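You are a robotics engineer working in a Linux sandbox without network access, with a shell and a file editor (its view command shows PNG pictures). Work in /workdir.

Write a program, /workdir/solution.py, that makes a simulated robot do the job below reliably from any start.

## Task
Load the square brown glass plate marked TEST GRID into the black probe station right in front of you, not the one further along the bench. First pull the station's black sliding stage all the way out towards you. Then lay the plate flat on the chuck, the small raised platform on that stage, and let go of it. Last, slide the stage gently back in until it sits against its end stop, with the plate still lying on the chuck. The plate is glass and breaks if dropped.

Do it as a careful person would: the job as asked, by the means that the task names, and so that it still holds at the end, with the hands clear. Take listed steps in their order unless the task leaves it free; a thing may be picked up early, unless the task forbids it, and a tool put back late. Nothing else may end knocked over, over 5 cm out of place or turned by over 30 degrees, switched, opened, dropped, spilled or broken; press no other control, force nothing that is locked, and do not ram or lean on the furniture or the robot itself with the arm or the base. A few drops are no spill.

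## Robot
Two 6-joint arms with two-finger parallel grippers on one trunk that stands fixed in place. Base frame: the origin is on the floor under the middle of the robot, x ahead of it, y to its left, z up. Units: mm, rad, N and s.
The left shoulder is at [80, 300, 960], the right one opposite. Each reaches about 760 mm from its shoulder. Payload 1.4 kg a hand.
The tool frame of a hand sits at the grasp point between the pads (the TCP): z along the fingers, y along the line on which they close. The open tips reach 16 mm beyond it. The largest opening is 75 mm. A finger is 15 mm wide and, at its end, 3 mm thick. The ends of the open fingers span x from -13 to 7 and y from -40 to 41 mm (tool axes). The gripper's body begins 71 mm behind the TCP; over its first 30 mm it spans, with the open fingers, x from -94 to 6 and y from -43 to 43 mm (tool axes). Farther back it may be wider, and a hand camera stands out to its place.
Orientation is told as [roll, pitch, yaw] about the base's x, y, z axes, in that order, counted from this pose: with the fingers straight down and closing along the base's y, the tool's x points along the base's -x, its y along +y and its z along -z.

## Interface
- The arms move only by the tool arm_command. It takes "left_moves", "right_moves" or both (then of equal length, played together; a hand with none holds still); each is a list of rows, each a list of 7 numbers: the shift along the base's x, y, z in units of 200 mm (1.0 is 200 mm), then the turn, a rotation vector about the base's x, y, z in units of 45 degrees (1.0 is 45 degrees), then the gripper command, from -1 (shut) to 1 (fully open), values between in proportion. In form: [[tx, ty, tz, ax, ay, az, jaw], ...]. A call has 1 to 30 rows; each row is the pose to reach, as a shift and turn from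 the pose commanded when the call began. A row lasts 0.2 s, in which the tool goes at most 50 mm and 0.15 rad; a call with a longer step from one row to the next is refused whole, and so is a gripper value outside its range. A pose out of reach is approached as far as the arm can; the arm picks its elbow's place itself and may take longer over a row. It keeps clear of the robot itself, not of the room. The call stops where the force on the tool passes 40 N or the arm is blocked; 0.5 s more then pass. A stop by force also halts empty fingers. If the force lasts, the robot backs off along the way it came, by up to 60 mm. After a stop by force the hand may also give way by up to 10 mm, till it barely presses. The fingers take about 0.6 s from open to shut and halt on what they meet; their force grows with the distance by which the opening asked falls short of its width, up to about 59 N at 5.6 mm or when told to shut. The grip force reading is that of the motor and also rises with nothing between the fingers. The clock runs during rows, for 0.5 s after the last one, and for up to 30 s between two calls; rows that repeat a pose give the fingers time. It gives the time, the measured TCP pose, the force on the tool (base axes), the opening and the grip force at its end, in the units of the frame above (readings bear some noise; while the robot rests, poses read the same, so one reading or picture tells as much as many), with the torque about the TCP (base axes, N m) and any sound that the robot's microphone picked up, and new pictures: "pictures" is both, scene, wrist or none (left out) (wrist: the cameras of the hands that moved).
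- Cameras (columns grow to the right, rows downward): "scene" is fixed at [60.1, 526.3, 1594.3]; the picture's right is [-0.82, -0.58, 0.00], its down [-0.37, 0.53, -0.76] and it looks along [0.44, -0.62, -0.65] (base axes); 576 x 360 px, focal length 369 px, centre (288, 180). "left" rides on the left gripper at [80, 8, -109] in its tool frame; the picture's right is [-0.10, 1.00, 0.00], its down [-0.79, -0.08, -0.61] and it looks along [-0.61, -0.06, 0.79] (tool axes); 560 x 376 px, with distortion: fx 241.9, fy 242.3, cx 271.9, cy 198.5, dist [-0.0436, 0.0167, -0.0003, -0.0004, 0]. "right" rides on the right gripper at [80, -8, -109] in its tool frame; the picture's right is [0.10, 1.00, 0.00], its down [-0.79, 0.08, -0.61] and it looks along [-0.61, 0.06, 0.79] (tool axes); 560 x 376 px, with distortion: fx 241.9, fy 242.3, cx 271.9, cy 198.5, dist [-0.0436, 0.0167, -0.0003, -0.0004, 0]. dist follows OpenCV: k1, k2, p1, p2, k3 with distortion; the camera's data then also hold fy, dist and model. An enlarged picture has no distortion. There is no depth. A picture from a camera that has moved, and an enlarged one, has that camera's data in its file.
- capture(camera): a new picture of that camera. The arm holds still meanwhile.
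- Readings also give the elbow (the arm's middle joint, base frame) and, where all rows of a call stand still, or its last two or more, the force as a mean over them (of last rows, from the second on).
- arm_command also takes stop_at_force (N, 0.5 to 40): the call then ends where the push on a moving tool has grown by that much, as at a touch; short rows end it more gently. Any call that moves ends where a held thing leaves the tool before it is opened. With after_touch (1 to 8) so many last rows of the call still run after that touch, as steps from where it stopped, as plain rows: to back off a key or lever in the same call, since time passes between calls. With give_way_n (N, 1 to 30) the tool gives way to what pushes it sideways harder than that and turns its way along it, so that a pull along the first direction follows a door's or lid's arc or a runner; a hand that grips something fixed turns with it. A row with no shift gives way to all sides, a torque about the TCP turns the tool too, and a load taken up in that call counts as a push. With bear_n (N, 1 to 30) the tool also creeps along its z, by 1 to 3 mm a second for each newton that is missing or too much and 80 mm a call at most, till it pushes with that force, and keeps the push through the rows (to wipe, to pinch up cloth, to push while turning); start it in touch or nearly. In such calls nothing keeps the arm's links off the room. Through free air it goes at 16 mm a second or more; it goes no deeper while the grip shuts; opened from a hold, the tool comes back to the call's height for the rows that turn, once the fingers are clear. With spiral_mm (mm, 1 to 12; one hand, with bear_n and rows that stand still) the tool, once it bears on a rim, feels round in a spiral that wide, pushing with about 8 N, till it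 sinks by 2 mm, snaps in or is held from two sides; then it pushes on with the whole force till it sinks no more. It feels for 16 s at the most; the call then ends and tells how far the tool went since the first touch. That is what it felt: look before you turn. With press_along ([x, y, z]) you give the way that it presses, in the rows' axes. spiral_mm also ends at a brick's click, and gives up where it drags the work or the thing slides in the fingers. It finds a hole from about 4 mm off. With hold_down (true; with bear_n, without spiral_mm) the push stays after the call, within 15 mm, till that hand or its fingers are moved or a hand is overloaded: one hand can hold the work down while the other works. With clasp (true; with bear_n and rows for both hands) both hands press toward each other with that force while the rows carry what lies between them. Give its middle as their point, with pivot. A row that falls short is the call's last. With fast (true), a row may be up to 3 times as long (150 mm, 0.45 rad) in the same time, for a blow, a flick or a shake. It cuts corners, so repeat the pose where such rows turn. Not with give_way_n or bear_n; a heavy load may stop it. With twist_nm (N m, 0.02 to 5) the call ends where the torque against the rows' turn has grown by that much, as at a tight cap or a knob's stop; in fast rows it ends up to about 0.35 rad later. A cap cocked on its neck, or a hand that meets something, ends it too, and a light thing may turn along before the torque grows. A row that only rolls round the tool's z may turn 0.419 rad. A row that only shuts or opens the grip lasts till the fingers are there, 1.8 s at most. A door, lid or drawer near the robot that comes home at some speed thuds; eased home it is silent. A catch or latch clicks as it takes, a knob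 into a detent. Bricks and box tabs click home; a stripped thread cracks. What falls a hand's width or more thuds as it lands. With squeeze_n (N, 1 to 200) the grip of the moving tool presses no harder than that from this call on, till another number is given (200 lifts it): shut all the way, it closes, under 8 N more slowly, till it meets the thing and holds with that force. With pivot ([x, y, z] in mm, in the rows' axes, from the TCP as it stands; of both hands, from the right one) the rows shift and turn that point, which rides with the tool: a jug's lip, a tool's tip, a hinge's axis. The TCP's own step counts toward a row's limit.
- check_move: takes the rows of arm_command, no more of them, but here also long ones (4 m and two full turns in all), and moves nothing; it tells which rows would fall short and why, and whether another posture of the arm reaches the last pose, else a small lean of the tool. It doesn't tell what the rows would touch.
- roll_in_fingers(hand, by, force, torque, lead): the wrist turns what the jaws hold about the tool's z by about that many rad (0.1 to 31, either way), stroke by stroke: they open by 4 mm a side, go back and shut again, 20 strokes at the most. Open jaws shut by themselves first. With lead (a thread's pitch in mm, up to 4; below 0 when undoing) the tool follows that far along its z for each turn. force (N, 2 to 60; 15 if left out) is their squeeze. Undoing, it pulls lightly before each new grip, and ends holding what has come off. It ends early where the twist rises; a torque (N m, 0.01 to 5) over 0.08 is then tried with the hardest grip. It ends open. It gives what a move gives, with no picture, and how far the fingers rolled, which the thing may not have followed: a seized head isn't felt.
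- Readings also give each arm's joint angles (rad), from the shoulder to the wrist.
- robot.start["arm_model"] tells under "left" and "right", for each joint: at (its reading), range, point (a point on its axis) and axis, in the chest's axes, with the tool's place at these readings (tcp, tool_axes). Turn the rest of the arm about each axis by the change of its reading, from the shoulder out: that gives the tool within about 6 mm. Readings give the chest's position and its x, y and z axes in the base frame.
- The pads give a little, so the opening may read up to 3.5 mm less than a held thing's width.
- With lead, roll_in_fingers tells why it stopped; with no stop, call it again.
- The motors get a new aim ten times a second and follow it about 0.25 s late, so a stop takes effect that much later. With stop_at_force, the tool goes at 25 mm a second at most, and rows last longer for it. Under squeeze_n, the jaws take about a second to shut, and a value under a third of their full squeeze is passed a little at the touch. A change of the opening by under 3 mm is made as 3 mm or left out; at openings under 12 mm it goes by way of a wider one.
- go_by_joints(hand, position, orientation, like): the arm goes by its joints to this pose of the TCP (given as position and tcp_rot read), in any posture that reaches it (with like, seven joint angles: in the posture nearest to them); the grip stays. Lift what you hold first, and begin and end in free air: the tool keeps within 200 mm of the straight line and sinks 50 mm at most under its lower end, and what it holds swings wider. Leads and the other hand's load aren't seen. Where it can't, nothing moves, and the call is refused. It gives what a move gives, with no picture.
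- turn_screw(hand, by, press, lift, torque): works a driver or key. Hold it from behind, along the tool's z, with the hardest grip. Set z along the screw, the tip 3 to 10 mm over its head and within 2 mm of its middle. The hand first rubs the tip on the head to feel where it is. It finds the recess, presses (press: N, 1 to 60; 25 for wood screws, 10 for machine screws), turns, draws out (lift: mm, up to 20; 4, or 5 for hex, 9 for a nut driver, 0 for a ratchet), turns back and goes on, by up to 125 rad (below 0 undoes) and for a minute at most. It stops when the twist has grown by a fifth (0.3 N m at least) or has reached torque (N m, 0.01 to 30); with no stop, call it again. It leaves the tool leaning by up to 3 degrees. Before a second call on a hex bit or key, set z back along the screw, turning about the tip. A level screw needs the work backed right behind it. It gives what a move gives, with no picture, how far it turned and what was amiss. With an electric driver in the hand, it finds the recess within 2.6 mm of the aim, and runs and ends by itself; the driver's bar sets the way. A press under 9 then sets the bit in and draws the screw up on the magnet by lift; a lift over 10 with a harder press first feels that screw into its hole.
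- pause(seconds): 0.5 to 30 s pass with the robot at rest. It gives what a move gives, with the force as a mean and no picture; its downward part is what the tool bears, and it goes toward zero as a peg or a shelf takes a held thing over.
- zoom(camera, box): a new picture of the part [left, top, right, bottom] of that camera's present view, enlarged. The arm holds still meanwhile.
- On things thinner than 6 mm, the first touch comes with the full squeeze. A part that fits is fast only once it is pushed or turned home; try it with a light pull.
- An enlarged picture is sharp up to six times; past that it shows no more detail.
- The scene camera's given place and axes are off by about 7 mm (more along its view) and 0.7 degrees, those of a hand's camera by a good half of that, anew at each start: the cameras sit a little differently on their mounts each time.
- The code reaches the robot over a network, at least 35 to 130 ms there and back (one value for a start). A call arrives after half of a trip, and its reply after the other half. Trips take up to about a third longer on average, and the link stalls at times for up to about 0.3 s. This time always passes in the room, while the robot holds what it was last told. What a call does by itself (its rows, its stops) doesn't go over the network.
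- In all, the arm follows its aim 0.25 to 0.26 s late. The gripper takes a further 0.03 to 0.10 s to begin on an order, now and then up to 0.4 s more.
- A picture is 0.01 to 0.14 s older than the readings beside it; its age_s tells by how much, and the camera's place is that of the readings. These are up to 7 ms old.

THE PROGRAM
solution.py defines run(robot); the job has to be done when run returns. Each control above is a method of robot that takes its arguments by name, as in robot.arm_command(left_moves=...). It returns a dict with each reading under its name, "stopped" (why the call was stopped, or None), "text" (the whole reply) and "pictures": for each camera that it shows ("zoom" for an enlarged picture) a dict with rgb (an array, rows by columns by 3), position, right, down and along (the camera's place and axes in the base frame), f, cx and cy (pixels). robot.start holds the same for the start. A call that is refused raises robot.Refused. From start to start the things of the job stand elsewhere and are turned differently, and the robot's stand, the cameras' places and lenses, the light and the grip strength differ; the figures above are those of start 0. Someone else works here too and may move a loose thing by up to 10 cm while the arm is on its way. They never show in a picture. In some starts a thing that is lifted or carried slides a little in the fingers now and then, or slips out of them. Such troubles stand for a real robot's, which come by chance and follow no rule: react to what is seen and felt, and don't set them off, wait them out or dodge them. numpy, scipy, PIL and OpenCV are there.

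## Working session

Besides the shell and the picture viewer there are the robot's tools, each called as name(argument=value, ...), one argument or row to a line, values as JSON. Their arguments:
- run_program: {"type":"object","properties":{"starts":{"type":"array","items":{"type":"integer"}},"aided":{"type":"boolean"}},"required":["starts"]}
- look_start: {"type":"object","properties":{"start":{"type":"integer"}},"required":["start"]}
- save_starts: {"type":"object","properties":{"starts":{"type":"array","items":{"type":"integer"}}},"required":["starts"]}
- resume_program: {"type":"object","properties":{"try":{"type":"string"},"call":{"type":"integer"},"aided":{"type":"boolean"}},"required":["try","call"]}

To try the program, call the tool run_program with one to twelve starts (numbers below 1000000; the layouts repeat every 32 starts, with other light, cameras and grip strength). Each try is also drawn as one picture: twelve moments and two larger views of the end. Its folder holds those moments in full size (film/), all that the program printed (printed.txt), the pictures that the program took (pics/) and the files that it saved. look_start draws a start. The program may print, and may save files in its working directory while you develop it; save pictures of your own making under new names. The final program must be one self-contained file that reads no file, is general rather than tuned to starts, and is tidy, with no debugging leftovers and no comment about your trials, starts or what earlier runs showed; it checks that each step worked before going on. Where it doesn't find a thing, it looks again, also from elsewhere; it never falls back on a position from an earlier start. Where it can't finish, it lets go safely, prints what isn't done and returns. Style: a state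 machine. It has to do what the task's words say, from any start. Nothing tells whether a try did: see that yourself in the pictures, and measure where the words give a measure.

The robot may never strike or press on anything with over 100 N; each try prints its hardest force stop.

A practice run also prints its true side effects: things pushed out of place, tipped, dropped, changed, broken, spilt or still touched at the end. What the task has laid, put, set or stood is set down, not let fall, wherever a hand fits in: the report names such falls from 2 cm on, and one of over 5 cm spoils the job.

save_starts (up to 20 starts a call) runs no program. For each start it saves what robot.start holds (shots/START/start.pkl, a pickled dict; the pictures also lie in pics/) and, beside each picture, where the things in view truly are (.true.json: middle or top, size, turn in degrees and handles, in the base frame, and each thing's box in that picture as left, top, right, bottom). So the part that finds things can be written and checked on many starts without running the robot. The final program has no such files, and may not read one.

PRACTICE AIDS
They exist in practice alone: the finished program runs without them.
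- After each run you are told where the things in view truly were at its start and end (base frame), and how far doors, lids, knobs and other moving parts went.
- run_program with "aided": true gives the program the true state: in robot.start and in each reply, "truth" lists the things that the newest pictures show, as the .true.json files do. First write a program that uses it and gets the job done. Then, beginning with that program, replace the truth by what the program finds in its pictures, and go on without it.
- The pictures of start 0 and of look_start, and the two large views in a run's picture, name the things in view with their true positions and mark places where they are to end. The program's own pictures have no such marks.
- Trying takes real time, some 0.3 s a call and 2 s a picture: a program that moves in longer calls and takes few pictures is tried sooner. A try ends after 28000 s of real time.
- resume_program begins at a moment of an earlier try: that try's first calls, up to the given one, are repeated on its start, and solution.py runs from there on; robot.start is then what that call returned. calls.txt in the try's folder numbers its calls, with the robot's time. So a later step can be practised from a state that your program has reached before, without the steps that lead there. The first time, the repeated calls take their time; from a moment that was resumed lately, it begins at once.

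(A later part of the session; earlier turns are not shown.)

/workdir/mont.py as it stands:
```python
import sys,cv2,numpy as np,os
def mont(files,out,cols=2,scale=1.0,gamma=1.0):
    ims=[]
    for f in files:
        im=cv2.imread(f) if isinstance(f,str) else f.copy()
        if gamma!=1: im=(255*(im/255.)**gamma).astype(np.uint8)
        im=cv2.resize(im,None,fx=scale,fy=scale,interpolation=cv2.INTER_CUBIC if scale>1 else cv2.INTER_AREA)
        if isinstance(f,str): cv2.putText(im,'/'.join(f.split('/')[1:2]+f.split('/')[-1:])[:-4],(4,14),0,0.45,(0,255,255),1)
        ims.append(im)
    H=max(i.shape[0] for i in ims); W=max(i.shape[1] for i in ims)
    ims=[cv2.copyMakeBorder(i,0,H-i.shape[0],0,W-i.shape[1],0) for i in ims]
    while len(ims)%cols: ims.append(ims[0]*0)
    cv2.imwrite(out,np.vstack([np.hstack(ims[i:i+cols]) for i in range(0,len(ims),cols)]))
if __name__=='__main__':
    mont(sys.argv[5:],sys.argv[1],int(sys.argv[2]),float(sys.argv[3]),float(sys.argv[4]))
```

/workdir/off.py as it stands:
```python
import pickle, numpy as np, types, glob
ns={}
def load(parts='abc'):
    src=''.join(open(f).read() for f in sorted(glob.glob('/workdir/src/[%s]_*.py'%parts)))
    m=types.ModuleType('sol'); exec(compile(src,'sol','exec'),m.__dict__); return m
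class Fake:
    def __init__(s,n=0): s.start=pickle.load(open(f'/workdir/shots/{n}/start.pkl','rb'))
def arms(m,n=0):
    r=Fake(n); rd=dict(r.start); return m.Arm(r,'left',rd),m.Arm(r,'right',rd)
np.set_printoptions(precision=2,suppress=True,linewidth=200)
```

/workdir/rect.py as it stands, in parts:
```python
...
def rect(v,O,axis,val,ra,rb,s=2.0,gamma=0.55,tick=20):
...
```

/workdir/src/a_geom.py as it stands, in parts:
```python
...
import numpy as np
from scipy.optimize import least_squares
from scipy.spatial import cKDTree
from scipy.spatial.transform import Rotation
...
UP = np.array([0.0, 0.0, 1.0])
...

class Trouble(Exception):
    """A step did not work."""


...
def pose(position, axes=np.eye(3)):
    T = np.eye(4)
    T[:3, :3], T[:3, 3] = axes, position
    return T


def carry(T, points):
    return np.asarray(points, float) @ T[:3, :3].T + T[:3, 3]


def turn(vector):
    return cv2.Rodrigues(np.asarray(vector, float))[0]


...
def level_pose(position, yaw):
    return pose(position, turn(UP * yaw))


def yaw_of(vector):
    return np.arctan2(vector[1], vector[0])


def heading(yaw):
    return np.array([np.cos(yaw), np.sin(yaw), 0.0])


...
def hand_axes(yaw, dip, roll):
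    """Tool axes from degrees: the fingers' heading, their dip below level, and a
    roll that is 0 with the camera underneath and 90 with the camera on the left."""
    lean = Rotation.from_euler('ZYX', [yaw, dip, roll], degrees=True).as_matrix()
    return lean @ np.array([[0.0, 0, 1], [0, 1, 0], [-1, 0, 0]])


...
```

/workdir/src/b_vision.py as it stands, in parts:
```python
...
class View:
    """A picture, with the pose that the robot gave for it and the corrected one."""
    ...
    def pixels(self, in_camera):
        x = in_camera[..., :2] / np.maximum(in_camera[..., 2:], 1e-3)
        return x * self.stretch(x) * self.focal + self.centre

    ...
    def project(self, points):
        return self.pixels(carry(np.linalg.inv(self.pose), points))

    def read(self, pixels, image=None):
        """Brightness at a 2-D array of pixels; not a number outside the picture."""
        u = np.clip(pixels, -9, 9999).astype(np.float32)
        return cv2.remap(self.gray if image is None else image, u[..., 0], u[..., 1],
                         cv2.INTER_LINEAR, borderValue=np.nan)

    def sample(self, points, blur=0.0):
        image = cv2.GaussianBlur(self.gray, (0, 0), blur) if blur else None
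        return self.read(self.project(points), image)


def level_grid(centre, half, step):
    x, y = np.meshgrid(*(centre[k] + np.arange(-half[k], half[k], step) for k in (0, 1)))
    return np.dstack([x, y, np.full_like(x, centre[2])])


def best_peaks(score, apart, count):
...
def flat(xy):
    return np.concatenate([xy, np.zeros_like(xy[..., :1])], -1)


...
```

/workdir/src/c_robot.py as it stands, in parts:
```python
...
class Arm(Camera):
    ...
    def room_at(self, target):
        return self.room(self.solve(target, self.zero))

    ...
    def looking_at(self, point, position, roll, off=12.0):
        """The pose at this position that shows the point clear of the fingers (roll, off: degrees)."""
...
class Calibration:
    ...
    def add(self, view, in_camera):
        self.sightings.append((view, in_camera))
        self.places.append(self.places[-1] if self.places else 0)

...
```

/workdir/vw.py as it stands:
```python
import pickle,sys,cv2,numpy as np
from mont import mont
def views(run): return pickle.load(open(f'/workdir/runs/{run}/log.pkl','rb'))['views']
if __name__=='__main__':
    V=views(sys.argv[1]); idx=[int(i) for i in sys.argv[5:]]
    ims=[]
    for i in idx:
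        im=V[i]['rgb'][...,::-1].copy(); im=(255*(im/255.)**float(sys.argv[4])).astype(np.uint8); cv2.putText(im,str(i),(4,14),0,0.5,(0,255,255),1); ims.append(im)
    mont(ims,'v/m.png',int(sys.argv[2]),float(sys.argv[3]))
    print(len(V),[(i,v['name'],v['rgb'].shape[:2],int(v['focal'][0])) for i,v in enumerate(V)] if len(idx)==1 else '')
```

View /workdir/v/m.png

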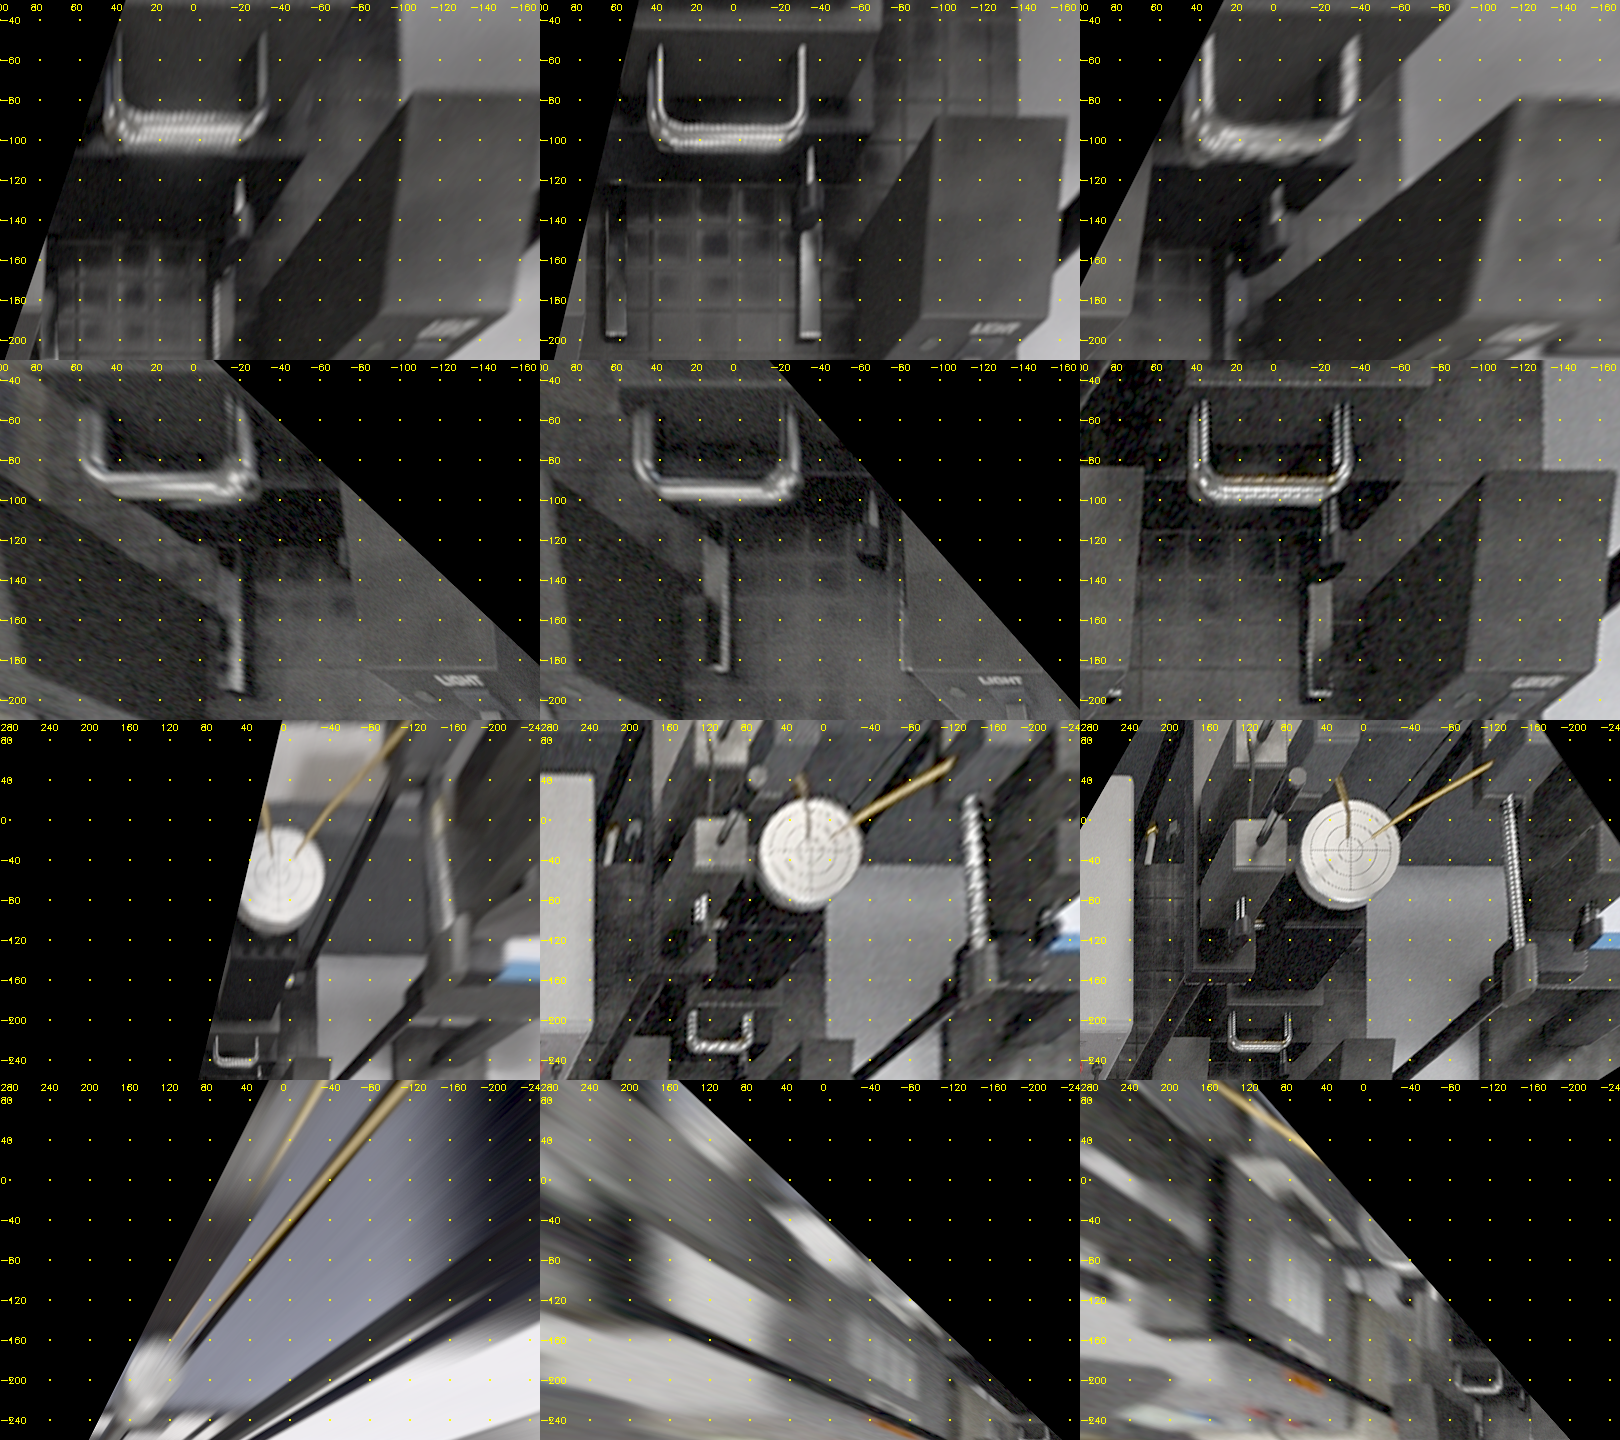

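View /workdir/v/m1.png

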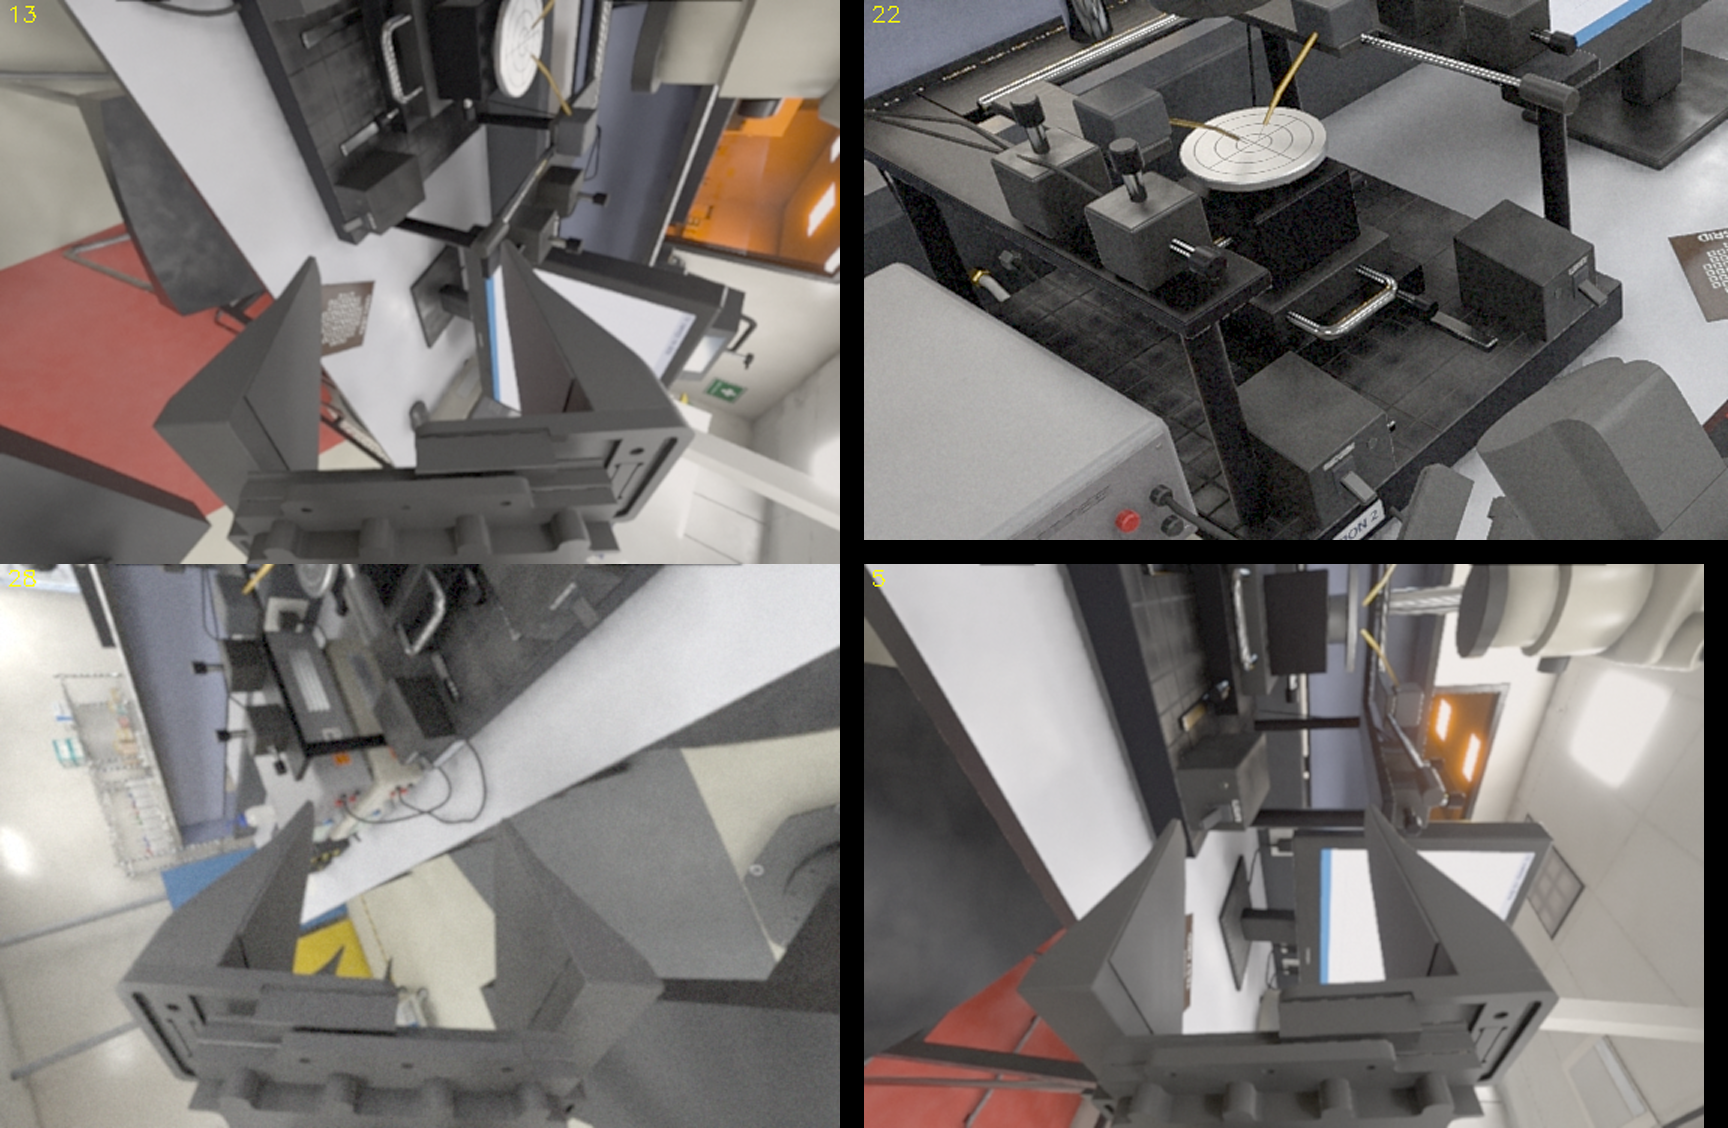

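```bash
cd /workdir; cat > t11.py <<'EOF'
from off import *
m=load(); L,R=arms(m)
def boxpts(lo,hi,n=5): return np.array(np.meshgrid(*[np.linspace(a,b,n) for a,b in zip(lo,hi)])).reshape(3,-1).T
hand=np.vstack([boxpts([-94,-43,-101],[6,43,-71]),boxpts([-85,-40,-190],[-4,40,-101]),boxpts([55,-20,-140],[108,35,-90]),boxpts([6,-20,-140],[60,20,-105]),boxpts([-55,-38,-45],[6,38,-40])])
obst={'boxR':([-188,-155,-160],[-85,-88,-98]),'boxL':([-188,78,-160],[-85,148,-98]),'swL':([-224,118,-142],[-188,134,-112]),'swR':([-224,-136,-142],[-188,-120,-112]),'base':([-190,-185,-205],[200,185,-150]),'platL':([-160,85,15],[200,190,90]),'platR':([-160,-190,15],[200,-85,90]),'lever':([-195,-160,25],[0,-125,75]),'postL':([-150,145,-160],[-120,180,20]),'tester':([-200,215,-205],[100,600,0])}
def clear(P):
    o={}
    for k,(lo,hi) in obst.items(): o[k]=np.linalg.norm(np.maximum(0,np.maximum(np.array(lo)-P,P-np.array(hi))),axis=1).min()
    k=min(o,key=o.get); return o[k],k
for roll in (90,-90):
  for dip in (20,25,30,35,40):
    for yaw in (0,-10,-20,-30):
        ax=m.hand_axes(yaw,dip,roll)
        c=min(clear(m.carry(m.pose(np.array([-100-s,10,-103]),ax),hand)) for s in range(0,200,10))
        rooms=[]
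        for x in (660,710,725):
            for y in (0,100):
                rooms.append(L.room_at(m.pose([x,y,1002],ax)))
        rooms+= [L.room_at(m.pose([x,y,1002],ax)) for x,y in ((410,0),(410,100))]
        print(roll,dip,yaw,'clear %.0f %s'%c,np.array(rooms))
EOF
python3 t11.py
```

```text
90 20 0 clear 4 boxR [ 0.75  0.67 -1.    0.66 -1.    0.65  0.58  0.71]
90 20 -10 clear 7 boxL [ 0.65  0.59  0.54  0.57 -1.    0.57  0.74  0.63]
90 20 -20 clear 2 postL [0.57 0.51 0.55 0.49 0.55 0.49 0.74 0.54]
90 20 -30 clear 0 postL [0.49 0.43 0.48 0.42 0.47 0.41 0.64 0.48]
90 25 0 clear 4 boxR [ 0.63  0.71 -1.    0.69 -1.    0.62  0.63  0.76]
90 25 -10 clear 15 boxL [ 0.69  0.61 -1.    0.59 -1.    0.59  0.79  0.71]
90 25 -20 clear 3 postL [ 0.59  0.51  0.57  0.5  -1.    0.49  0.79  0.62]
90 25 -30 clear 0 postL [0.49 0.41 0.47 0.4  0.47 0.4  0.67 0.56]
90 30 0 clear 4 boxR [-1.    0.75 -1.    0.58 -1.   -1.    0.7   0.81]
90 30 -10 clear 16 postL [ 0.72  0.63 -1.    0.61 -1.    0.6   0.84  0.79]
90 30 -20 clear 2 postL [ 0.6   0.52 -1.    0.5  -1.    0.49  0.83  0.7 ]
90 30 -30 clear 0 postL [ 0.49  0.4   0.47  0.39 -1.    0.38  0.69  0.57]
90 35 0 clear 4 boxR [-1.    0.78 -1.   -1.   -1.   -1.    0.77  0.87]
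90 35 -10 clear 16 postL [ 0.4   0.65 -1.    0.59 -1.   -1.    0.89  0.88]
90 35 -20 clear 2 postL [ 0.62  0.52 -1.    0.5  -1.    0.49  0.87  0.73]
90 35 -30 clear 0 postL [ 0.49  0.39 -1.    0.37 -1.    0.37  0.72  0.58]
90 40 0 clear 9 boxR [-1.    0.71 -1.   -1.   -1.   -1.    0.84  0.93]
90 40 -10 clear 5 platL [-1.    0.66 -1.   -1.   -1.   -1.    0.95  0.92]
90 40 -20 clear 1 platL [ 0.31  0.52 -1.    0.38 -1.   -1.    0.9   0.75]
90 40 -30 clear 0 postL [ 0.49  0.38 -1.    0.36 -1.   -1.    0.74  0.59]
-90 20 0 clear 0 boxL [0.29 0.37 0.31 0.38 0.32 0.38 0.06 0.22]
-90 20 -10 clear 0 boxL [0.39 0.45 0.4  0.46 0.4  0.46 0.22 0.35]
-90 20 -20 clear 0 boxL [0.47 0.53 0.48 0.54 0.48 0.54 0.34 0.45]
-90 20 -30 clear 0 boxL [0.54 0.61 0.56 0.62 0.56 0.62 0.44 0.48]
-90 25 0 clear 0 boxL [ 0.25  0.34  0.28  0.36  0.28  0.36 -1.    0.17]
-90 25 -10 clear 0 boxL [0.36 0.45 0.38 0.46 0.39 0.46 0.17 0.32]
-90 25 -20 clear 0 boxL [0.46 0.54 0.48 0.55 0.48 0.55 0.31 0.45]
-90 25 -30 clear 0 boxL [ 0.56  0.64  0.57  0.65 -1.    0.65  0.43  0.56]
-90 30 0 clear 0 boxL [ 0.21  0.32  0.24  0.34 -1.    0.34 -1.    0.13]
-90 30 -10 clear 0 boxL [ 0.34  0.44  0.36  0.45 -1.    0.45  0.13  0.3 ]
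-90 30 -20 clear 0 boxL [ 0.46  0.55  0.46  0.56 -1.    0.56  0.29  0.44]
-90 30 -30 clear 0 boxL [ 0.57  0.67 -1.    0.68 -1.    0.42  0.42  0.58]
-90 35 0 clear 1 boxL [ 0.18  0.3  -1.    0.32 -1.    0.32 -1.    0.09]
-90 35 -10 clear 1 boxL [ 0.32  0.43 -1.    0.45 -1.    0.45  0.09  0.27]
-90 35 -20 clear 0 boxL [ 0.45  0.56 -1.    0.57 -1.    0.32  0.26  0.44]
-90 35 -30 clear 0 boxL [ 0.58  0.69 -1.    0.3  -1.   -1.    0.41  0.59]
-90 40 0 clear 8 boxL [ 0.15  0.28 -1.    0.3  -1.   -1.   -1.    0.07]
-90 40 -10 clear 4 boxL [ 0.31  0.43 -1.    0.44 -1.   -1.    0.06  0.26]
-90 40 -20 clear 0 boxL [ 0.45  0.57 -1.   -1.   -1.   -1.    0.24  0.43]
-90 40 -30 clear 0 boxL [ 0.47  0.71 -1.   -1.   -1.   -1.    0.41  0.59]
```

```bash
cd /workdir; cat > t10.py <<'EOF'
from rect import *
ims=[]
for run,O in (('008_start0',[760,40,1105.]),('008_start4',[810,40,1105.])):
    V=views(run)
    ims+=[rect(V[i],np.array(O),2,0,(-70,70),(-70,70),3,gamma=1,tick=20) for i in (15,11,13,22)]
mont(ims,'v/m.png',4)
EOF
python3 t10.py
```

```text
(no output)
```

View /workdir/v/m.png

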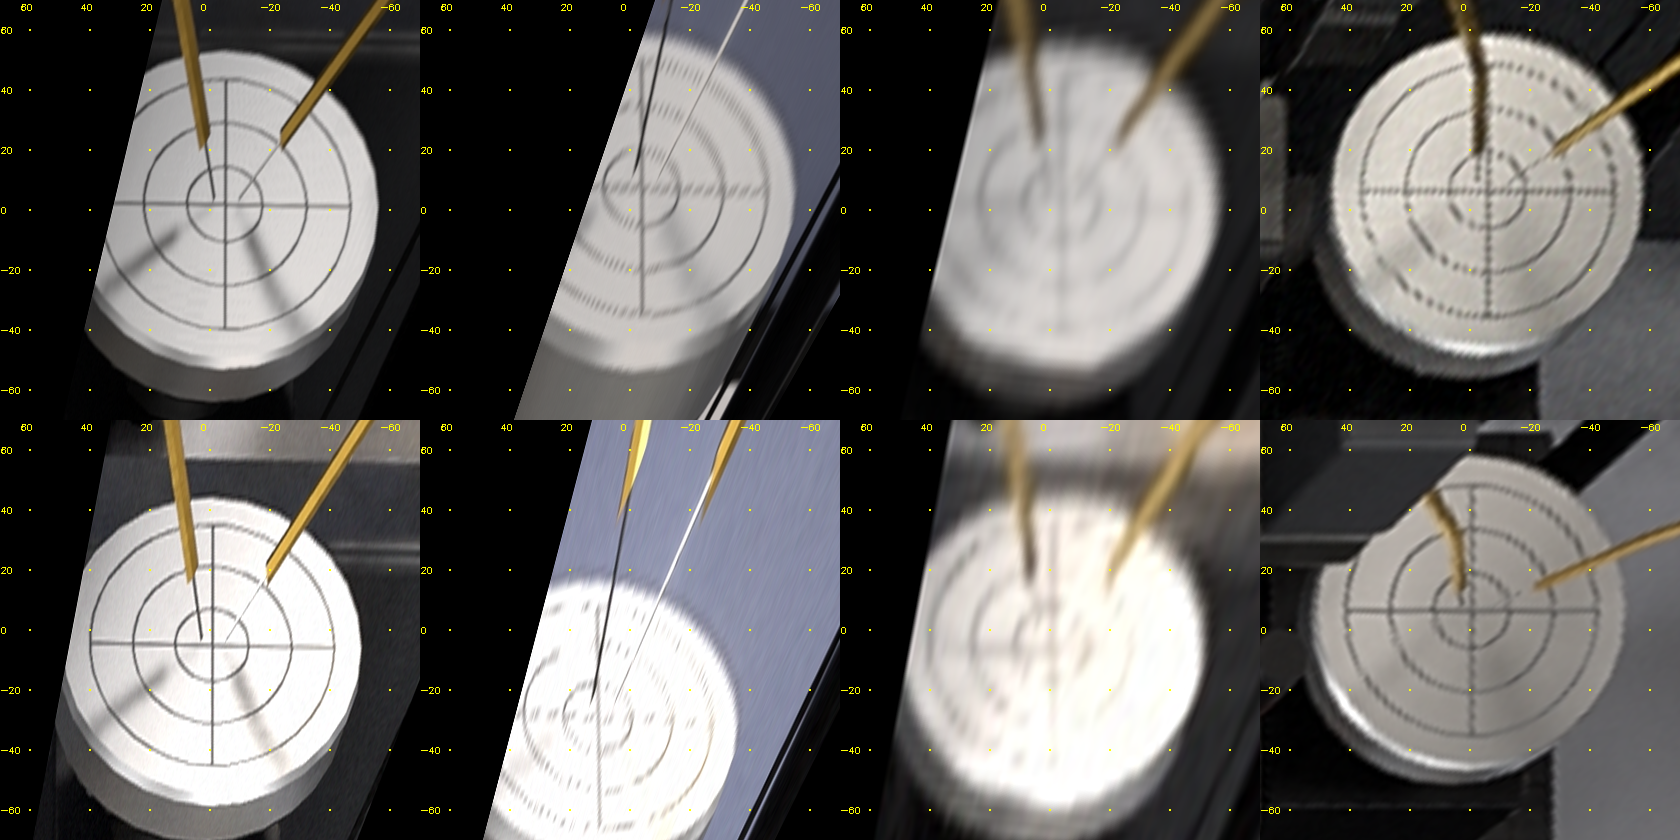

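```bash
cd /workdir; python3 - <<'EOF'
s=open('src/a_geom.py').read()
s=s.replace("import least_squares\n","import least_squares, minimize\n")
s=s.replace('''

class Trouble''','''
# The station. Its frame lies in the middle of the chuck's top, x pointing into the station.
CHUCK_RADIUS = 52.0
CHUCK_RINGS = (12.5, 27.0, 41.5)
CHUCK_HEIGHT = 203.0
STAGE_TRAVEL = 190.0
HANDLE = np.array([-99.0, 9.0, -103.0])


class Trouble''',1)
open('src/a_geom.py','w').write(s)
s=open('src/b_vision.py').read().rstrip('\n')+'\n'
s+='''

def chuck_candidates(view, centre, half):
    """Places at the chuck's height that look like a light disc of its size."""
    step = 2.5
    grid = level_grid(centre, np.add(half, 70), step)
    top = np.log(np.nan_to_num(view.sample(grid, blur=0.6), nan=30) + 20)
    model = np.hypot(*np.mgrid[-26:27, -26:27]) * step < CHUCK_RADIUS
    score = cv2.matchTemplate(top.astype(np.float32), model.astype(np.float32), cv2.TM_CCOEFF_NORMED)
    return [grid[row + 26, col + 26] for row, col, value in best_peaks(score, 16, 3) if value > 0.3]


def chuck_marks(yaw):
    """Points on the rings and on the cross that are cut into the chuck."""
    rings = [r * heading(a) for r in CHUCK_RINGS for a in np.arange(0, 2 * np.pi, 1 / r)]
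    cross = [r * heading(yaw + k * np.pi / 2) for k in range(4) for r in np.arange(1, CHUCK_RINGS[-1])]
    return np.array(rings + cross)


def chuck_pose(view, near, yaws=np.radians(np.arange(-40, 41, 2))):
    """Pose of the chuck from its rings and cross, or None."""
    eye = view.pose[:3, 3]
    scale = view.focal[0] / np.linalg.norm(near - eye)
    smooth = cv2.GaussianBlur(view.gray, (0, 0), 0.7)
    filled = cv2.morphologyEx(smooth, cv2.MORPH_CLOSE, np.ones((int(1.5 * scale + 2) | 1,) * 2))
    dark = np.minimum((filled - smooth) / (filled + 30), 0.15)
    radius = np.hypot(*np.mgrid[-64:65, -64:65]) * 0.75
    model = sum(np.exp(-0.5 * (radius - r) ** 2) for r in CHUCK_RINGS).astype(np.float32)
    found = []
    for farther in np.arange(0.88, 1.13, 0.02):
        grid = level_grid(eye + (near - eye) * farther, (85, 85), 0.75)
        top = np.nan_to_num(view.read(view.project(grid), dark))
        (row, col, value), = best_peaks(cv2.matchTemplate(top, model, cv2.TM_CCOEFF), 1, 1)
        found.append((value, grid[row + 64, col + 64]))
    middle = max(found, key=lambda item: item[0])[1]
    to_camera = np.linalg.inv(view.pose)

    def darkness(points, image):
        return np.nan_to_num(view.read(view.pixels(carry(to_camera, points))[None], image))[0]

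    dark = cv2.GaussianBlur(dark, (0, 0), 0.8)
    yaw = max(yaws, key=lambda a: darkness(middle + chuck_marks(a), dark).sum())
    marks = chuck_marks(0.0)
    across = heading(yaw_of(middle - eye) + np.pi / 2)

    def placed(p):
        position = middle + flat(p[:2]) + (middle - eye) * p[2] / 50
        return pose(position, turn(across * p[4] / 150) @ turn(UP * (yaw + p[3] / 30)))

    fit = minimize(lambda p: -darkness(carry(placed(p), marks), dark).mean(), np.zeros(5), method='Nelder-Mead',
                   options=dict(initial_simplex=np.vstack([np.zeros(5), 0.7 * np.eye(5)]), xatol=0.01, fatol=1e-6))
    T = placed(fit.x)
    on = darkness(carry(T, marks), dark)
    beside = darkness(carry(T, marks * 1.16 @ turn(UP * 0.5)), dark)
    share = np.mean(on > 2 * np.median(beside) + 0.005)
    chuck_pose.info = (share, on.mean(), np.median(beside), fit.x, fit.nfev)
    if share < 0.5:
        return None
    return level_pose(T[:3, 3], yaw_of(T[:3, 0]))


def bench_edge(views, plate_at):
    """A frame on the bench's front edge beside the plate, x pointing onto the bench; or None."""
    depths = np.arange(-330.0, -10)
    found = []
    for yaw in np.radians(np.arange(-24, 24.1, 0.5)):
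        grid = carry(level_pose(plate_at, yaw), flat(np.dstack(np.meshgrid(depths, np.arange(-150.0, 151, 6)))))
        steps = []
        for view in views:
            top = np.log(view.sample(grid) + 20)
            steps.append(np.nan_to_num(top[:, 4:] - top[:, :-4]).clip(-0.5, 0.5).mean(0))
        score = np.mean(steps, axis=0)
        peak = np.flatnonzero(score >= 0.97 * score.max())
        found.append((score.max(), yaw, np.median(depths[2:-2][peak])))
    score, yaw, depth = max(found)
    bench_edge.info = score
    return level_pose(plate_at + depth * heading(yaw), yaw) if score > 0.12 else None


'''
open('src/b_vision.py','w').write(s)
EOF
cat >> off.py <<'EOF'
def asview(m,d):
    v=m.View.__new__(m.View)
    class Src:
        errors=None; name=d['name']
        def camera_pose(s,view,e): return d['pose']
    v.source=Src(); v.rgb=d['rgb']; v.gray=d['rgb'].astype(np.float32).mean(2); v.focal=d['focal']; v.centre=d['centre']; v.radial=d['radial']
    return v
def logviews(m,run): return [asview(m,d) for d in pickle.load(open(f'/workdir/runs/{run}/log.pkl','rb'))['views']]
EOF
cat > t12.py <<'EOF'
from off import *
import time
m=load()
for run,O,P in (('008_start0',[760,40,1105.],[522,-279,904.8]),('008_start4',[810,40,1105.],[630,-315,901.])):
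    V=logviews(m,run)
    for i in (13,21): print(m.chuck_candidates(V[i],np.array([780,40,1105.]),(150,200)))
    for i in (15,11,22,14,7,26):
        t=time.time(); T=m.chuck_pose(V[i],np.array(O)+[8,-6,0]); print(i,None if T is None else (T[:3,3],np.degrees(m.yaw_of(T[:3,0])).round(2)),m.chuck_pose.info,round(time.time()-t,2))
    for vs in ([0],[1],[2],[3],[4],[0,1,2,3,4]):
        t=time.time(); E=m.bench_edge([V[i] for i in vs],np.array(P)); print(vs,None if E is None else (E[:3,3],np.degrees(m.yaw_of(E[:3,0]))),m.bench_edge.info,round(time.time()-t,2))
EOF
python3 t12.py
```

```text
[array([ 760. ,   32.5, 1105. ]), array([ 627.5,  -55. , 1105. ]), array([ 892.5,   -7.5, 1105. ])]
[array([ 767.5,   35. , 1105. ]), array([ 902.5, -155. , 1105. ]), array([ 707.5, -102.5, 1105. ])]
15 (array([ 759.34,   35.84, 1106.2 ]), np.float64(-0.54)) (np.float64(0.9169139465875371), np.float32(0.11309923), np.float32(0.001855816), array([ 0.32, -0.17, -0.32, -0.28,  0.46]), 176) 0.19
11 (array([ 761.41,   38.3 , 1105.82]), np.float64(-0.36)) (np.float64(0.7299703264094956), np.float32(0.066792816), np.float32(0.0016319689), array([ 0.1 ,  0.25, -0.68, -0.19,  0.5 ]), 155) 0.17
22 (array([ 756.45,   41.47, 1111.92]), np.float64(1.42)) (np.float64(0.9925816023738873), np.float32(0.05947254), np.float32(0.003978465), array([ 0.23, -0.1 ,  0.3 , -0.31,  0.64]), 164) 0.17
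14 None (np.float64(0.2685459940652819), np.float32(0.018752707), np.float32(0.0047098873), array([-478.26,  101.54,  384.03,   21.17,  -25.22]), 310) 0.19
7 None (np.float64(0.09347181008902077), np.float32(0.0020611612), np.float32(0.0007083217), array([-1.38,  0.44, -0.49,  3.98, -6.43]), 207) 0.17
26 None (np.float64(0.09050445103857567), np.float32(0.005606646), np.float32(0.0), array([-1.69, -0.11,  1.18,  0.15,  0.95]), 152) 0.16
[0] (array([ 445.5 , -278.33,  904.8 ]), np.float64(-0.5)) 0.45457044 0.12
[1] (array([ 446.01, -277.67,  904.8 ]), np.float64(-1.0)) 0.27462682 0.12
[2] (array([ 444.  , -279.68,  904.8 ]), np.float64(0.5)) 0.44032964 0.12
[3] (array([ 440.5, -279. ,  904.8]), np.float64(0.0)) 0.3410284 0.13
[4] (array([ 443.5, -279. ,  904.8]), np.float64(0.0)) 0.27698755 0.12
[0, 1, 2, 3, 4] (array([ 443.5, -279. ,  904.8]), np.float64(0.0)) 0.34741887 0.48
[array([ 800. ,   37.5, 1105. ]), array([ 907.5,  -25. , 1105. ]), array([ 652.5,  -45. , 1105. ])]
[array([ 812.5,   42.5, 1105. ]), array([ 697.5,  -35. , 1105. ]), array([ 840. ,  -52.5, 1105. ])]
15 (array([ 814.33,   37.15, 1101.47]), np.float64(-0.52)) (np.float64(0.9925816023738873), np.float32(0.119196974), np.float32(0.0029025741), array([-0.1 , -0.23, -0.05, -0.27,  1.11]), 180) 0.16
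11 (array([ 815.  ,   40.26, 1100.79]), np.float64(-0.6)) (np.float64(0.6913946587537092), np.float32(0.04506842), np.float32(0.0023481282), array([-2.2 ,  0.78,  0.81, -0.31,  1.13]), 161) 0.16
22 (array([ 813.65,   43.08, 1108.53]), np.float64(0.17)) (np.float64(0.9718100890207715), np.float32(0.052468095), np.float32(0.0024758428), array([-0.36, -0.02, -0.29,  0.09,  0.42]), 137) 0.16
14 None (np.float64(0.04302670623145401), np.float32(0.0032087006), np.float32(0.0), array([-0.06, -0.13,  0.01, -0.02,  0.1 ]), 134) 0.16
7 None (np.float64(0.1632047477744807), np.float32(0.019884966), np.float32(0.010339371), array([ 0.2 , -0.03,  0.03,  1.55, -5.89]), 151) 0.17
26 None (np.float64(0.4198813056379822), np.float32(0.023032939), np.float32(0.0031066397), array([-3.02, -0.21,  0.35,  1.66,  2.79]), 169) 0.17
[0] (array([ 501.  , -316.13,  901.  ]), np.float64(0.5)) 0.5 0.12
[1] (array([ 500.02, -317.27,  901.  ]), np.float64(1.0)) 0.34313726 0.12
[2] (array([ 496.55, -318.49,  901.  ]), np.float64(1.5000000000000002)) 0.5 0.12
[3] (array([ 494.51, -313.82,  901.  ]), np.float64(-0.5)) 0.43638963 0.12
[4] (array([ 501.  , -316.13,  901.  ]), np.float64(0.5)) 0.32352942 0.12
[0, 1, 2, 3, 4] (array([ 499., -315.,  901.]), np.float64(0.0)) 0.38802117 0.51
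```

```bash
cd /workdir; cat > t13.py <<'EOF'
from off import *
m=load(); L,R=arms(m)
print('handle: max alpha reachable (8 mm margin), TCP 5 back, grip y +8')
for x,y in ((660,0),(660,50),(660,100),(710,0),(710,50),(710,100)):
    o=[]
    for psi in (5,0,-5,-10,-15,-20):
        best=None
        for a in range(10,41):
            ax=m.turn([0,np.radians(a),0])@m.hand_axes(psi,0,90)
            if L.room_at(m.pose(np.array([x,y+8,1002])+ax[:,2]*3,ax))>0.05: best=a
        o.append(best)
    print(x,y,o)
print('station view')
for p in ([420,-20,1260],[420,-20,1300],[400,0,1300],[420,-80,1220],[420,30,1220],[430,-80,1260]):
    t=L.looking_at(np.array([785,40,1105.]),np.array(p,float),90,16); print(p,L.room_at(t),(t@L.mount)[:3,3])
print('corner grip room; rows centre y, cols heading')
for edge in (447,497):
  for cy in (-160,-190,-220,-250,-280,-310):
    print(edge,cy,np.array([min(L.room_at(m.pose(np.array([edge+33,cy,901])-d*m.heading(np.radians(h)),m.hand_axes(h,0,90))) for d in (72,76+60)) for h in (20,10,0,-10,-20,-30,-40,-50)]))
print('place')
for cx in (570,620):
  for cy in (-10,90):
    print(cx,cy,np.array([min(L.room_at(m.pose(np.array([cx,cy,1106])-d*m.heading(np.radians(h)),m.hand_axes(h,0,90))) for d in (72,76+160)) for h in (20,10,0,-10,-20,-30,-40,-50)]))
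print('drag reach')
for dip in (50,60):
 for x,y in ((490,-230),(540,-230),(570,-126),(650,-337),(635,-270),(610,-400),(690,-300)):
    print(dip,x,y,np.array([R.room_at(m.pose([x,y,917],m.hand_axes(h,dip,0))) for h in (50,40,30,20,10,0,-10,-20,-30,-40)]))
EOF
python3 t13.py
```

```text
handle: max alpha reachable (8 mm margin), TCP 5 back, grip y +8
660 0 [25, 30, 33, 37, 40, 40]
660 50 [35, 38, 40, 40, 40, 40]
660 100 [40, 40, 40, 40, 40, 40]
710 0 [None, 14, 19, 23, 27, 30]
710 50 [21, 25, 29, 32, 34, 36]
710 100 [30, 33, 36, 38, 40, 40]
station view
[420, -20, 1260] -1.0 [ 301.9    23.06 1312.1 ]
[420, -20, 1300] -1.0 [ 306.08   23.26 1360.56]
[400, 0, 1300] -1.0 [ 287.63   49.32 1358.79]
[420, -80, 1220] -1.0 [ 292.4   -57.19 1261.39]
[420, 30, 1220] 0.4521683443216249 [ 305.19   89.09 1262.93]
[430, -80, 1260] -1.0 [ 306.24  -56.93 1311.64]
corner grip room; rows centre y, cols heading
447 -160 [-1.    0.02  0.19  0.36  0.2   0.07 -1.   -1.  ]
447 -190 [-1.   -1.    0.18  0.37  0.29  0.15  0.05 -1.  ]
447 -220 [-1.   -1.    0.17  0.36  0.39  0.24  0.13  0.06]
447 -250 [-1.   -1.   -1.    0.35  0.49  0.34  0.22  0.14]
447 -280 [-1.   -1.   -1.   -1.    0.49  0.43  0.31  0.22]
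447 -310 [-1.   -1.   -1.   -1.    0.49  0.49  0.4   0.31]
497 -160 [-1.    0.1   0.29  0.41  0.26  0.13  0.04  0.  ]
497 -190 [-1.   -1.    0.27  0.47  0.35  0.22  0.12  0.07]
497 -220 [-1.   -1.   -1.    0.45  0.44  0.3   0.2   0.15]
497 -250 [-1.   -1.   -1.    0.44  0.49  0.39  0.29  0.22]
497 -280 [-1.   -1.   -1.   -1.    0.49  0.49  0.37  0.3 ]
497 -310 [-1.   -1.   -1.   -1.   -1.    0.49  0.47  0.39]
place
570 -10 [-1.    0.07  0.26  0.49  0.49  0.39  0.37  0.44]
570 90 [-1.    0.15  0.37  0.42  0.31  0.28  0.33  0.35]
620 -10 [-1.    0.18  0.38  0.49  0.49  0.49  0.49  0.49]
620 90 [0.09 0.28 0.49 0.49 0.39 0.37 0.45 0.41]
drag reach
50 490 -230 [1.01 1.12 1.15 1.12 1.11 1.12 1.15 1.13 1.03 0.89]
50 540 -230 [0.92 1.04 1.13 1.18 1.2  1.19 1.15 1.08 0.97 0.83]
50 570 -126 [0.93 1.02 1.07 1.09 1.08 1.03 0.95 0.83 0.67 0.45]
50 650 -337 [-1.   -1.    0.67  0.81  0.89  0.92  0.91  0.87  0.78  0.61]
50 635 -270 [0.5  0.71 0.85 0.93 0.97 0.98 0.95 0.89 0.77 0.6 ]
50 610 -400 [-1.    0.54  0.74  0.87  0.97  1.02  1.04  1.02  0.97  0.88]
50 690 -300 [-1. -1. -1. -1. -1. -1. -1. -1. -1. -1.]
60 490 -230 [0.79 0.87 0.93 0.96 0.97 0.97 0.93 0.88 0.8  0.71]
60 540 -230 [0.68 0.77 0.83 0.87 0.89 0.88 0.85 0.79 0.71 0.61]
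60 570 -126 [0.6  0.67 0.72 0.73 0.72 0.69 0.62 0.52 0.37 0.08]
60 650 -337 [-1. -1. -1. -1. -1. -1. -1. -1. -1. -1.]
60 635 -270 [-1.   -1.   -1.    0.43  0.51  0.52  0.48  0.28 -1.   -1.  ]
60 610 -400 [-1.   -1.    0.32  0.48  0.57  0.63  0.64  0.63  0.58  0.49]
60 690 -300 [-1. -1. -1. -1. -1. -1. -1. -1. -1. -1.]
```

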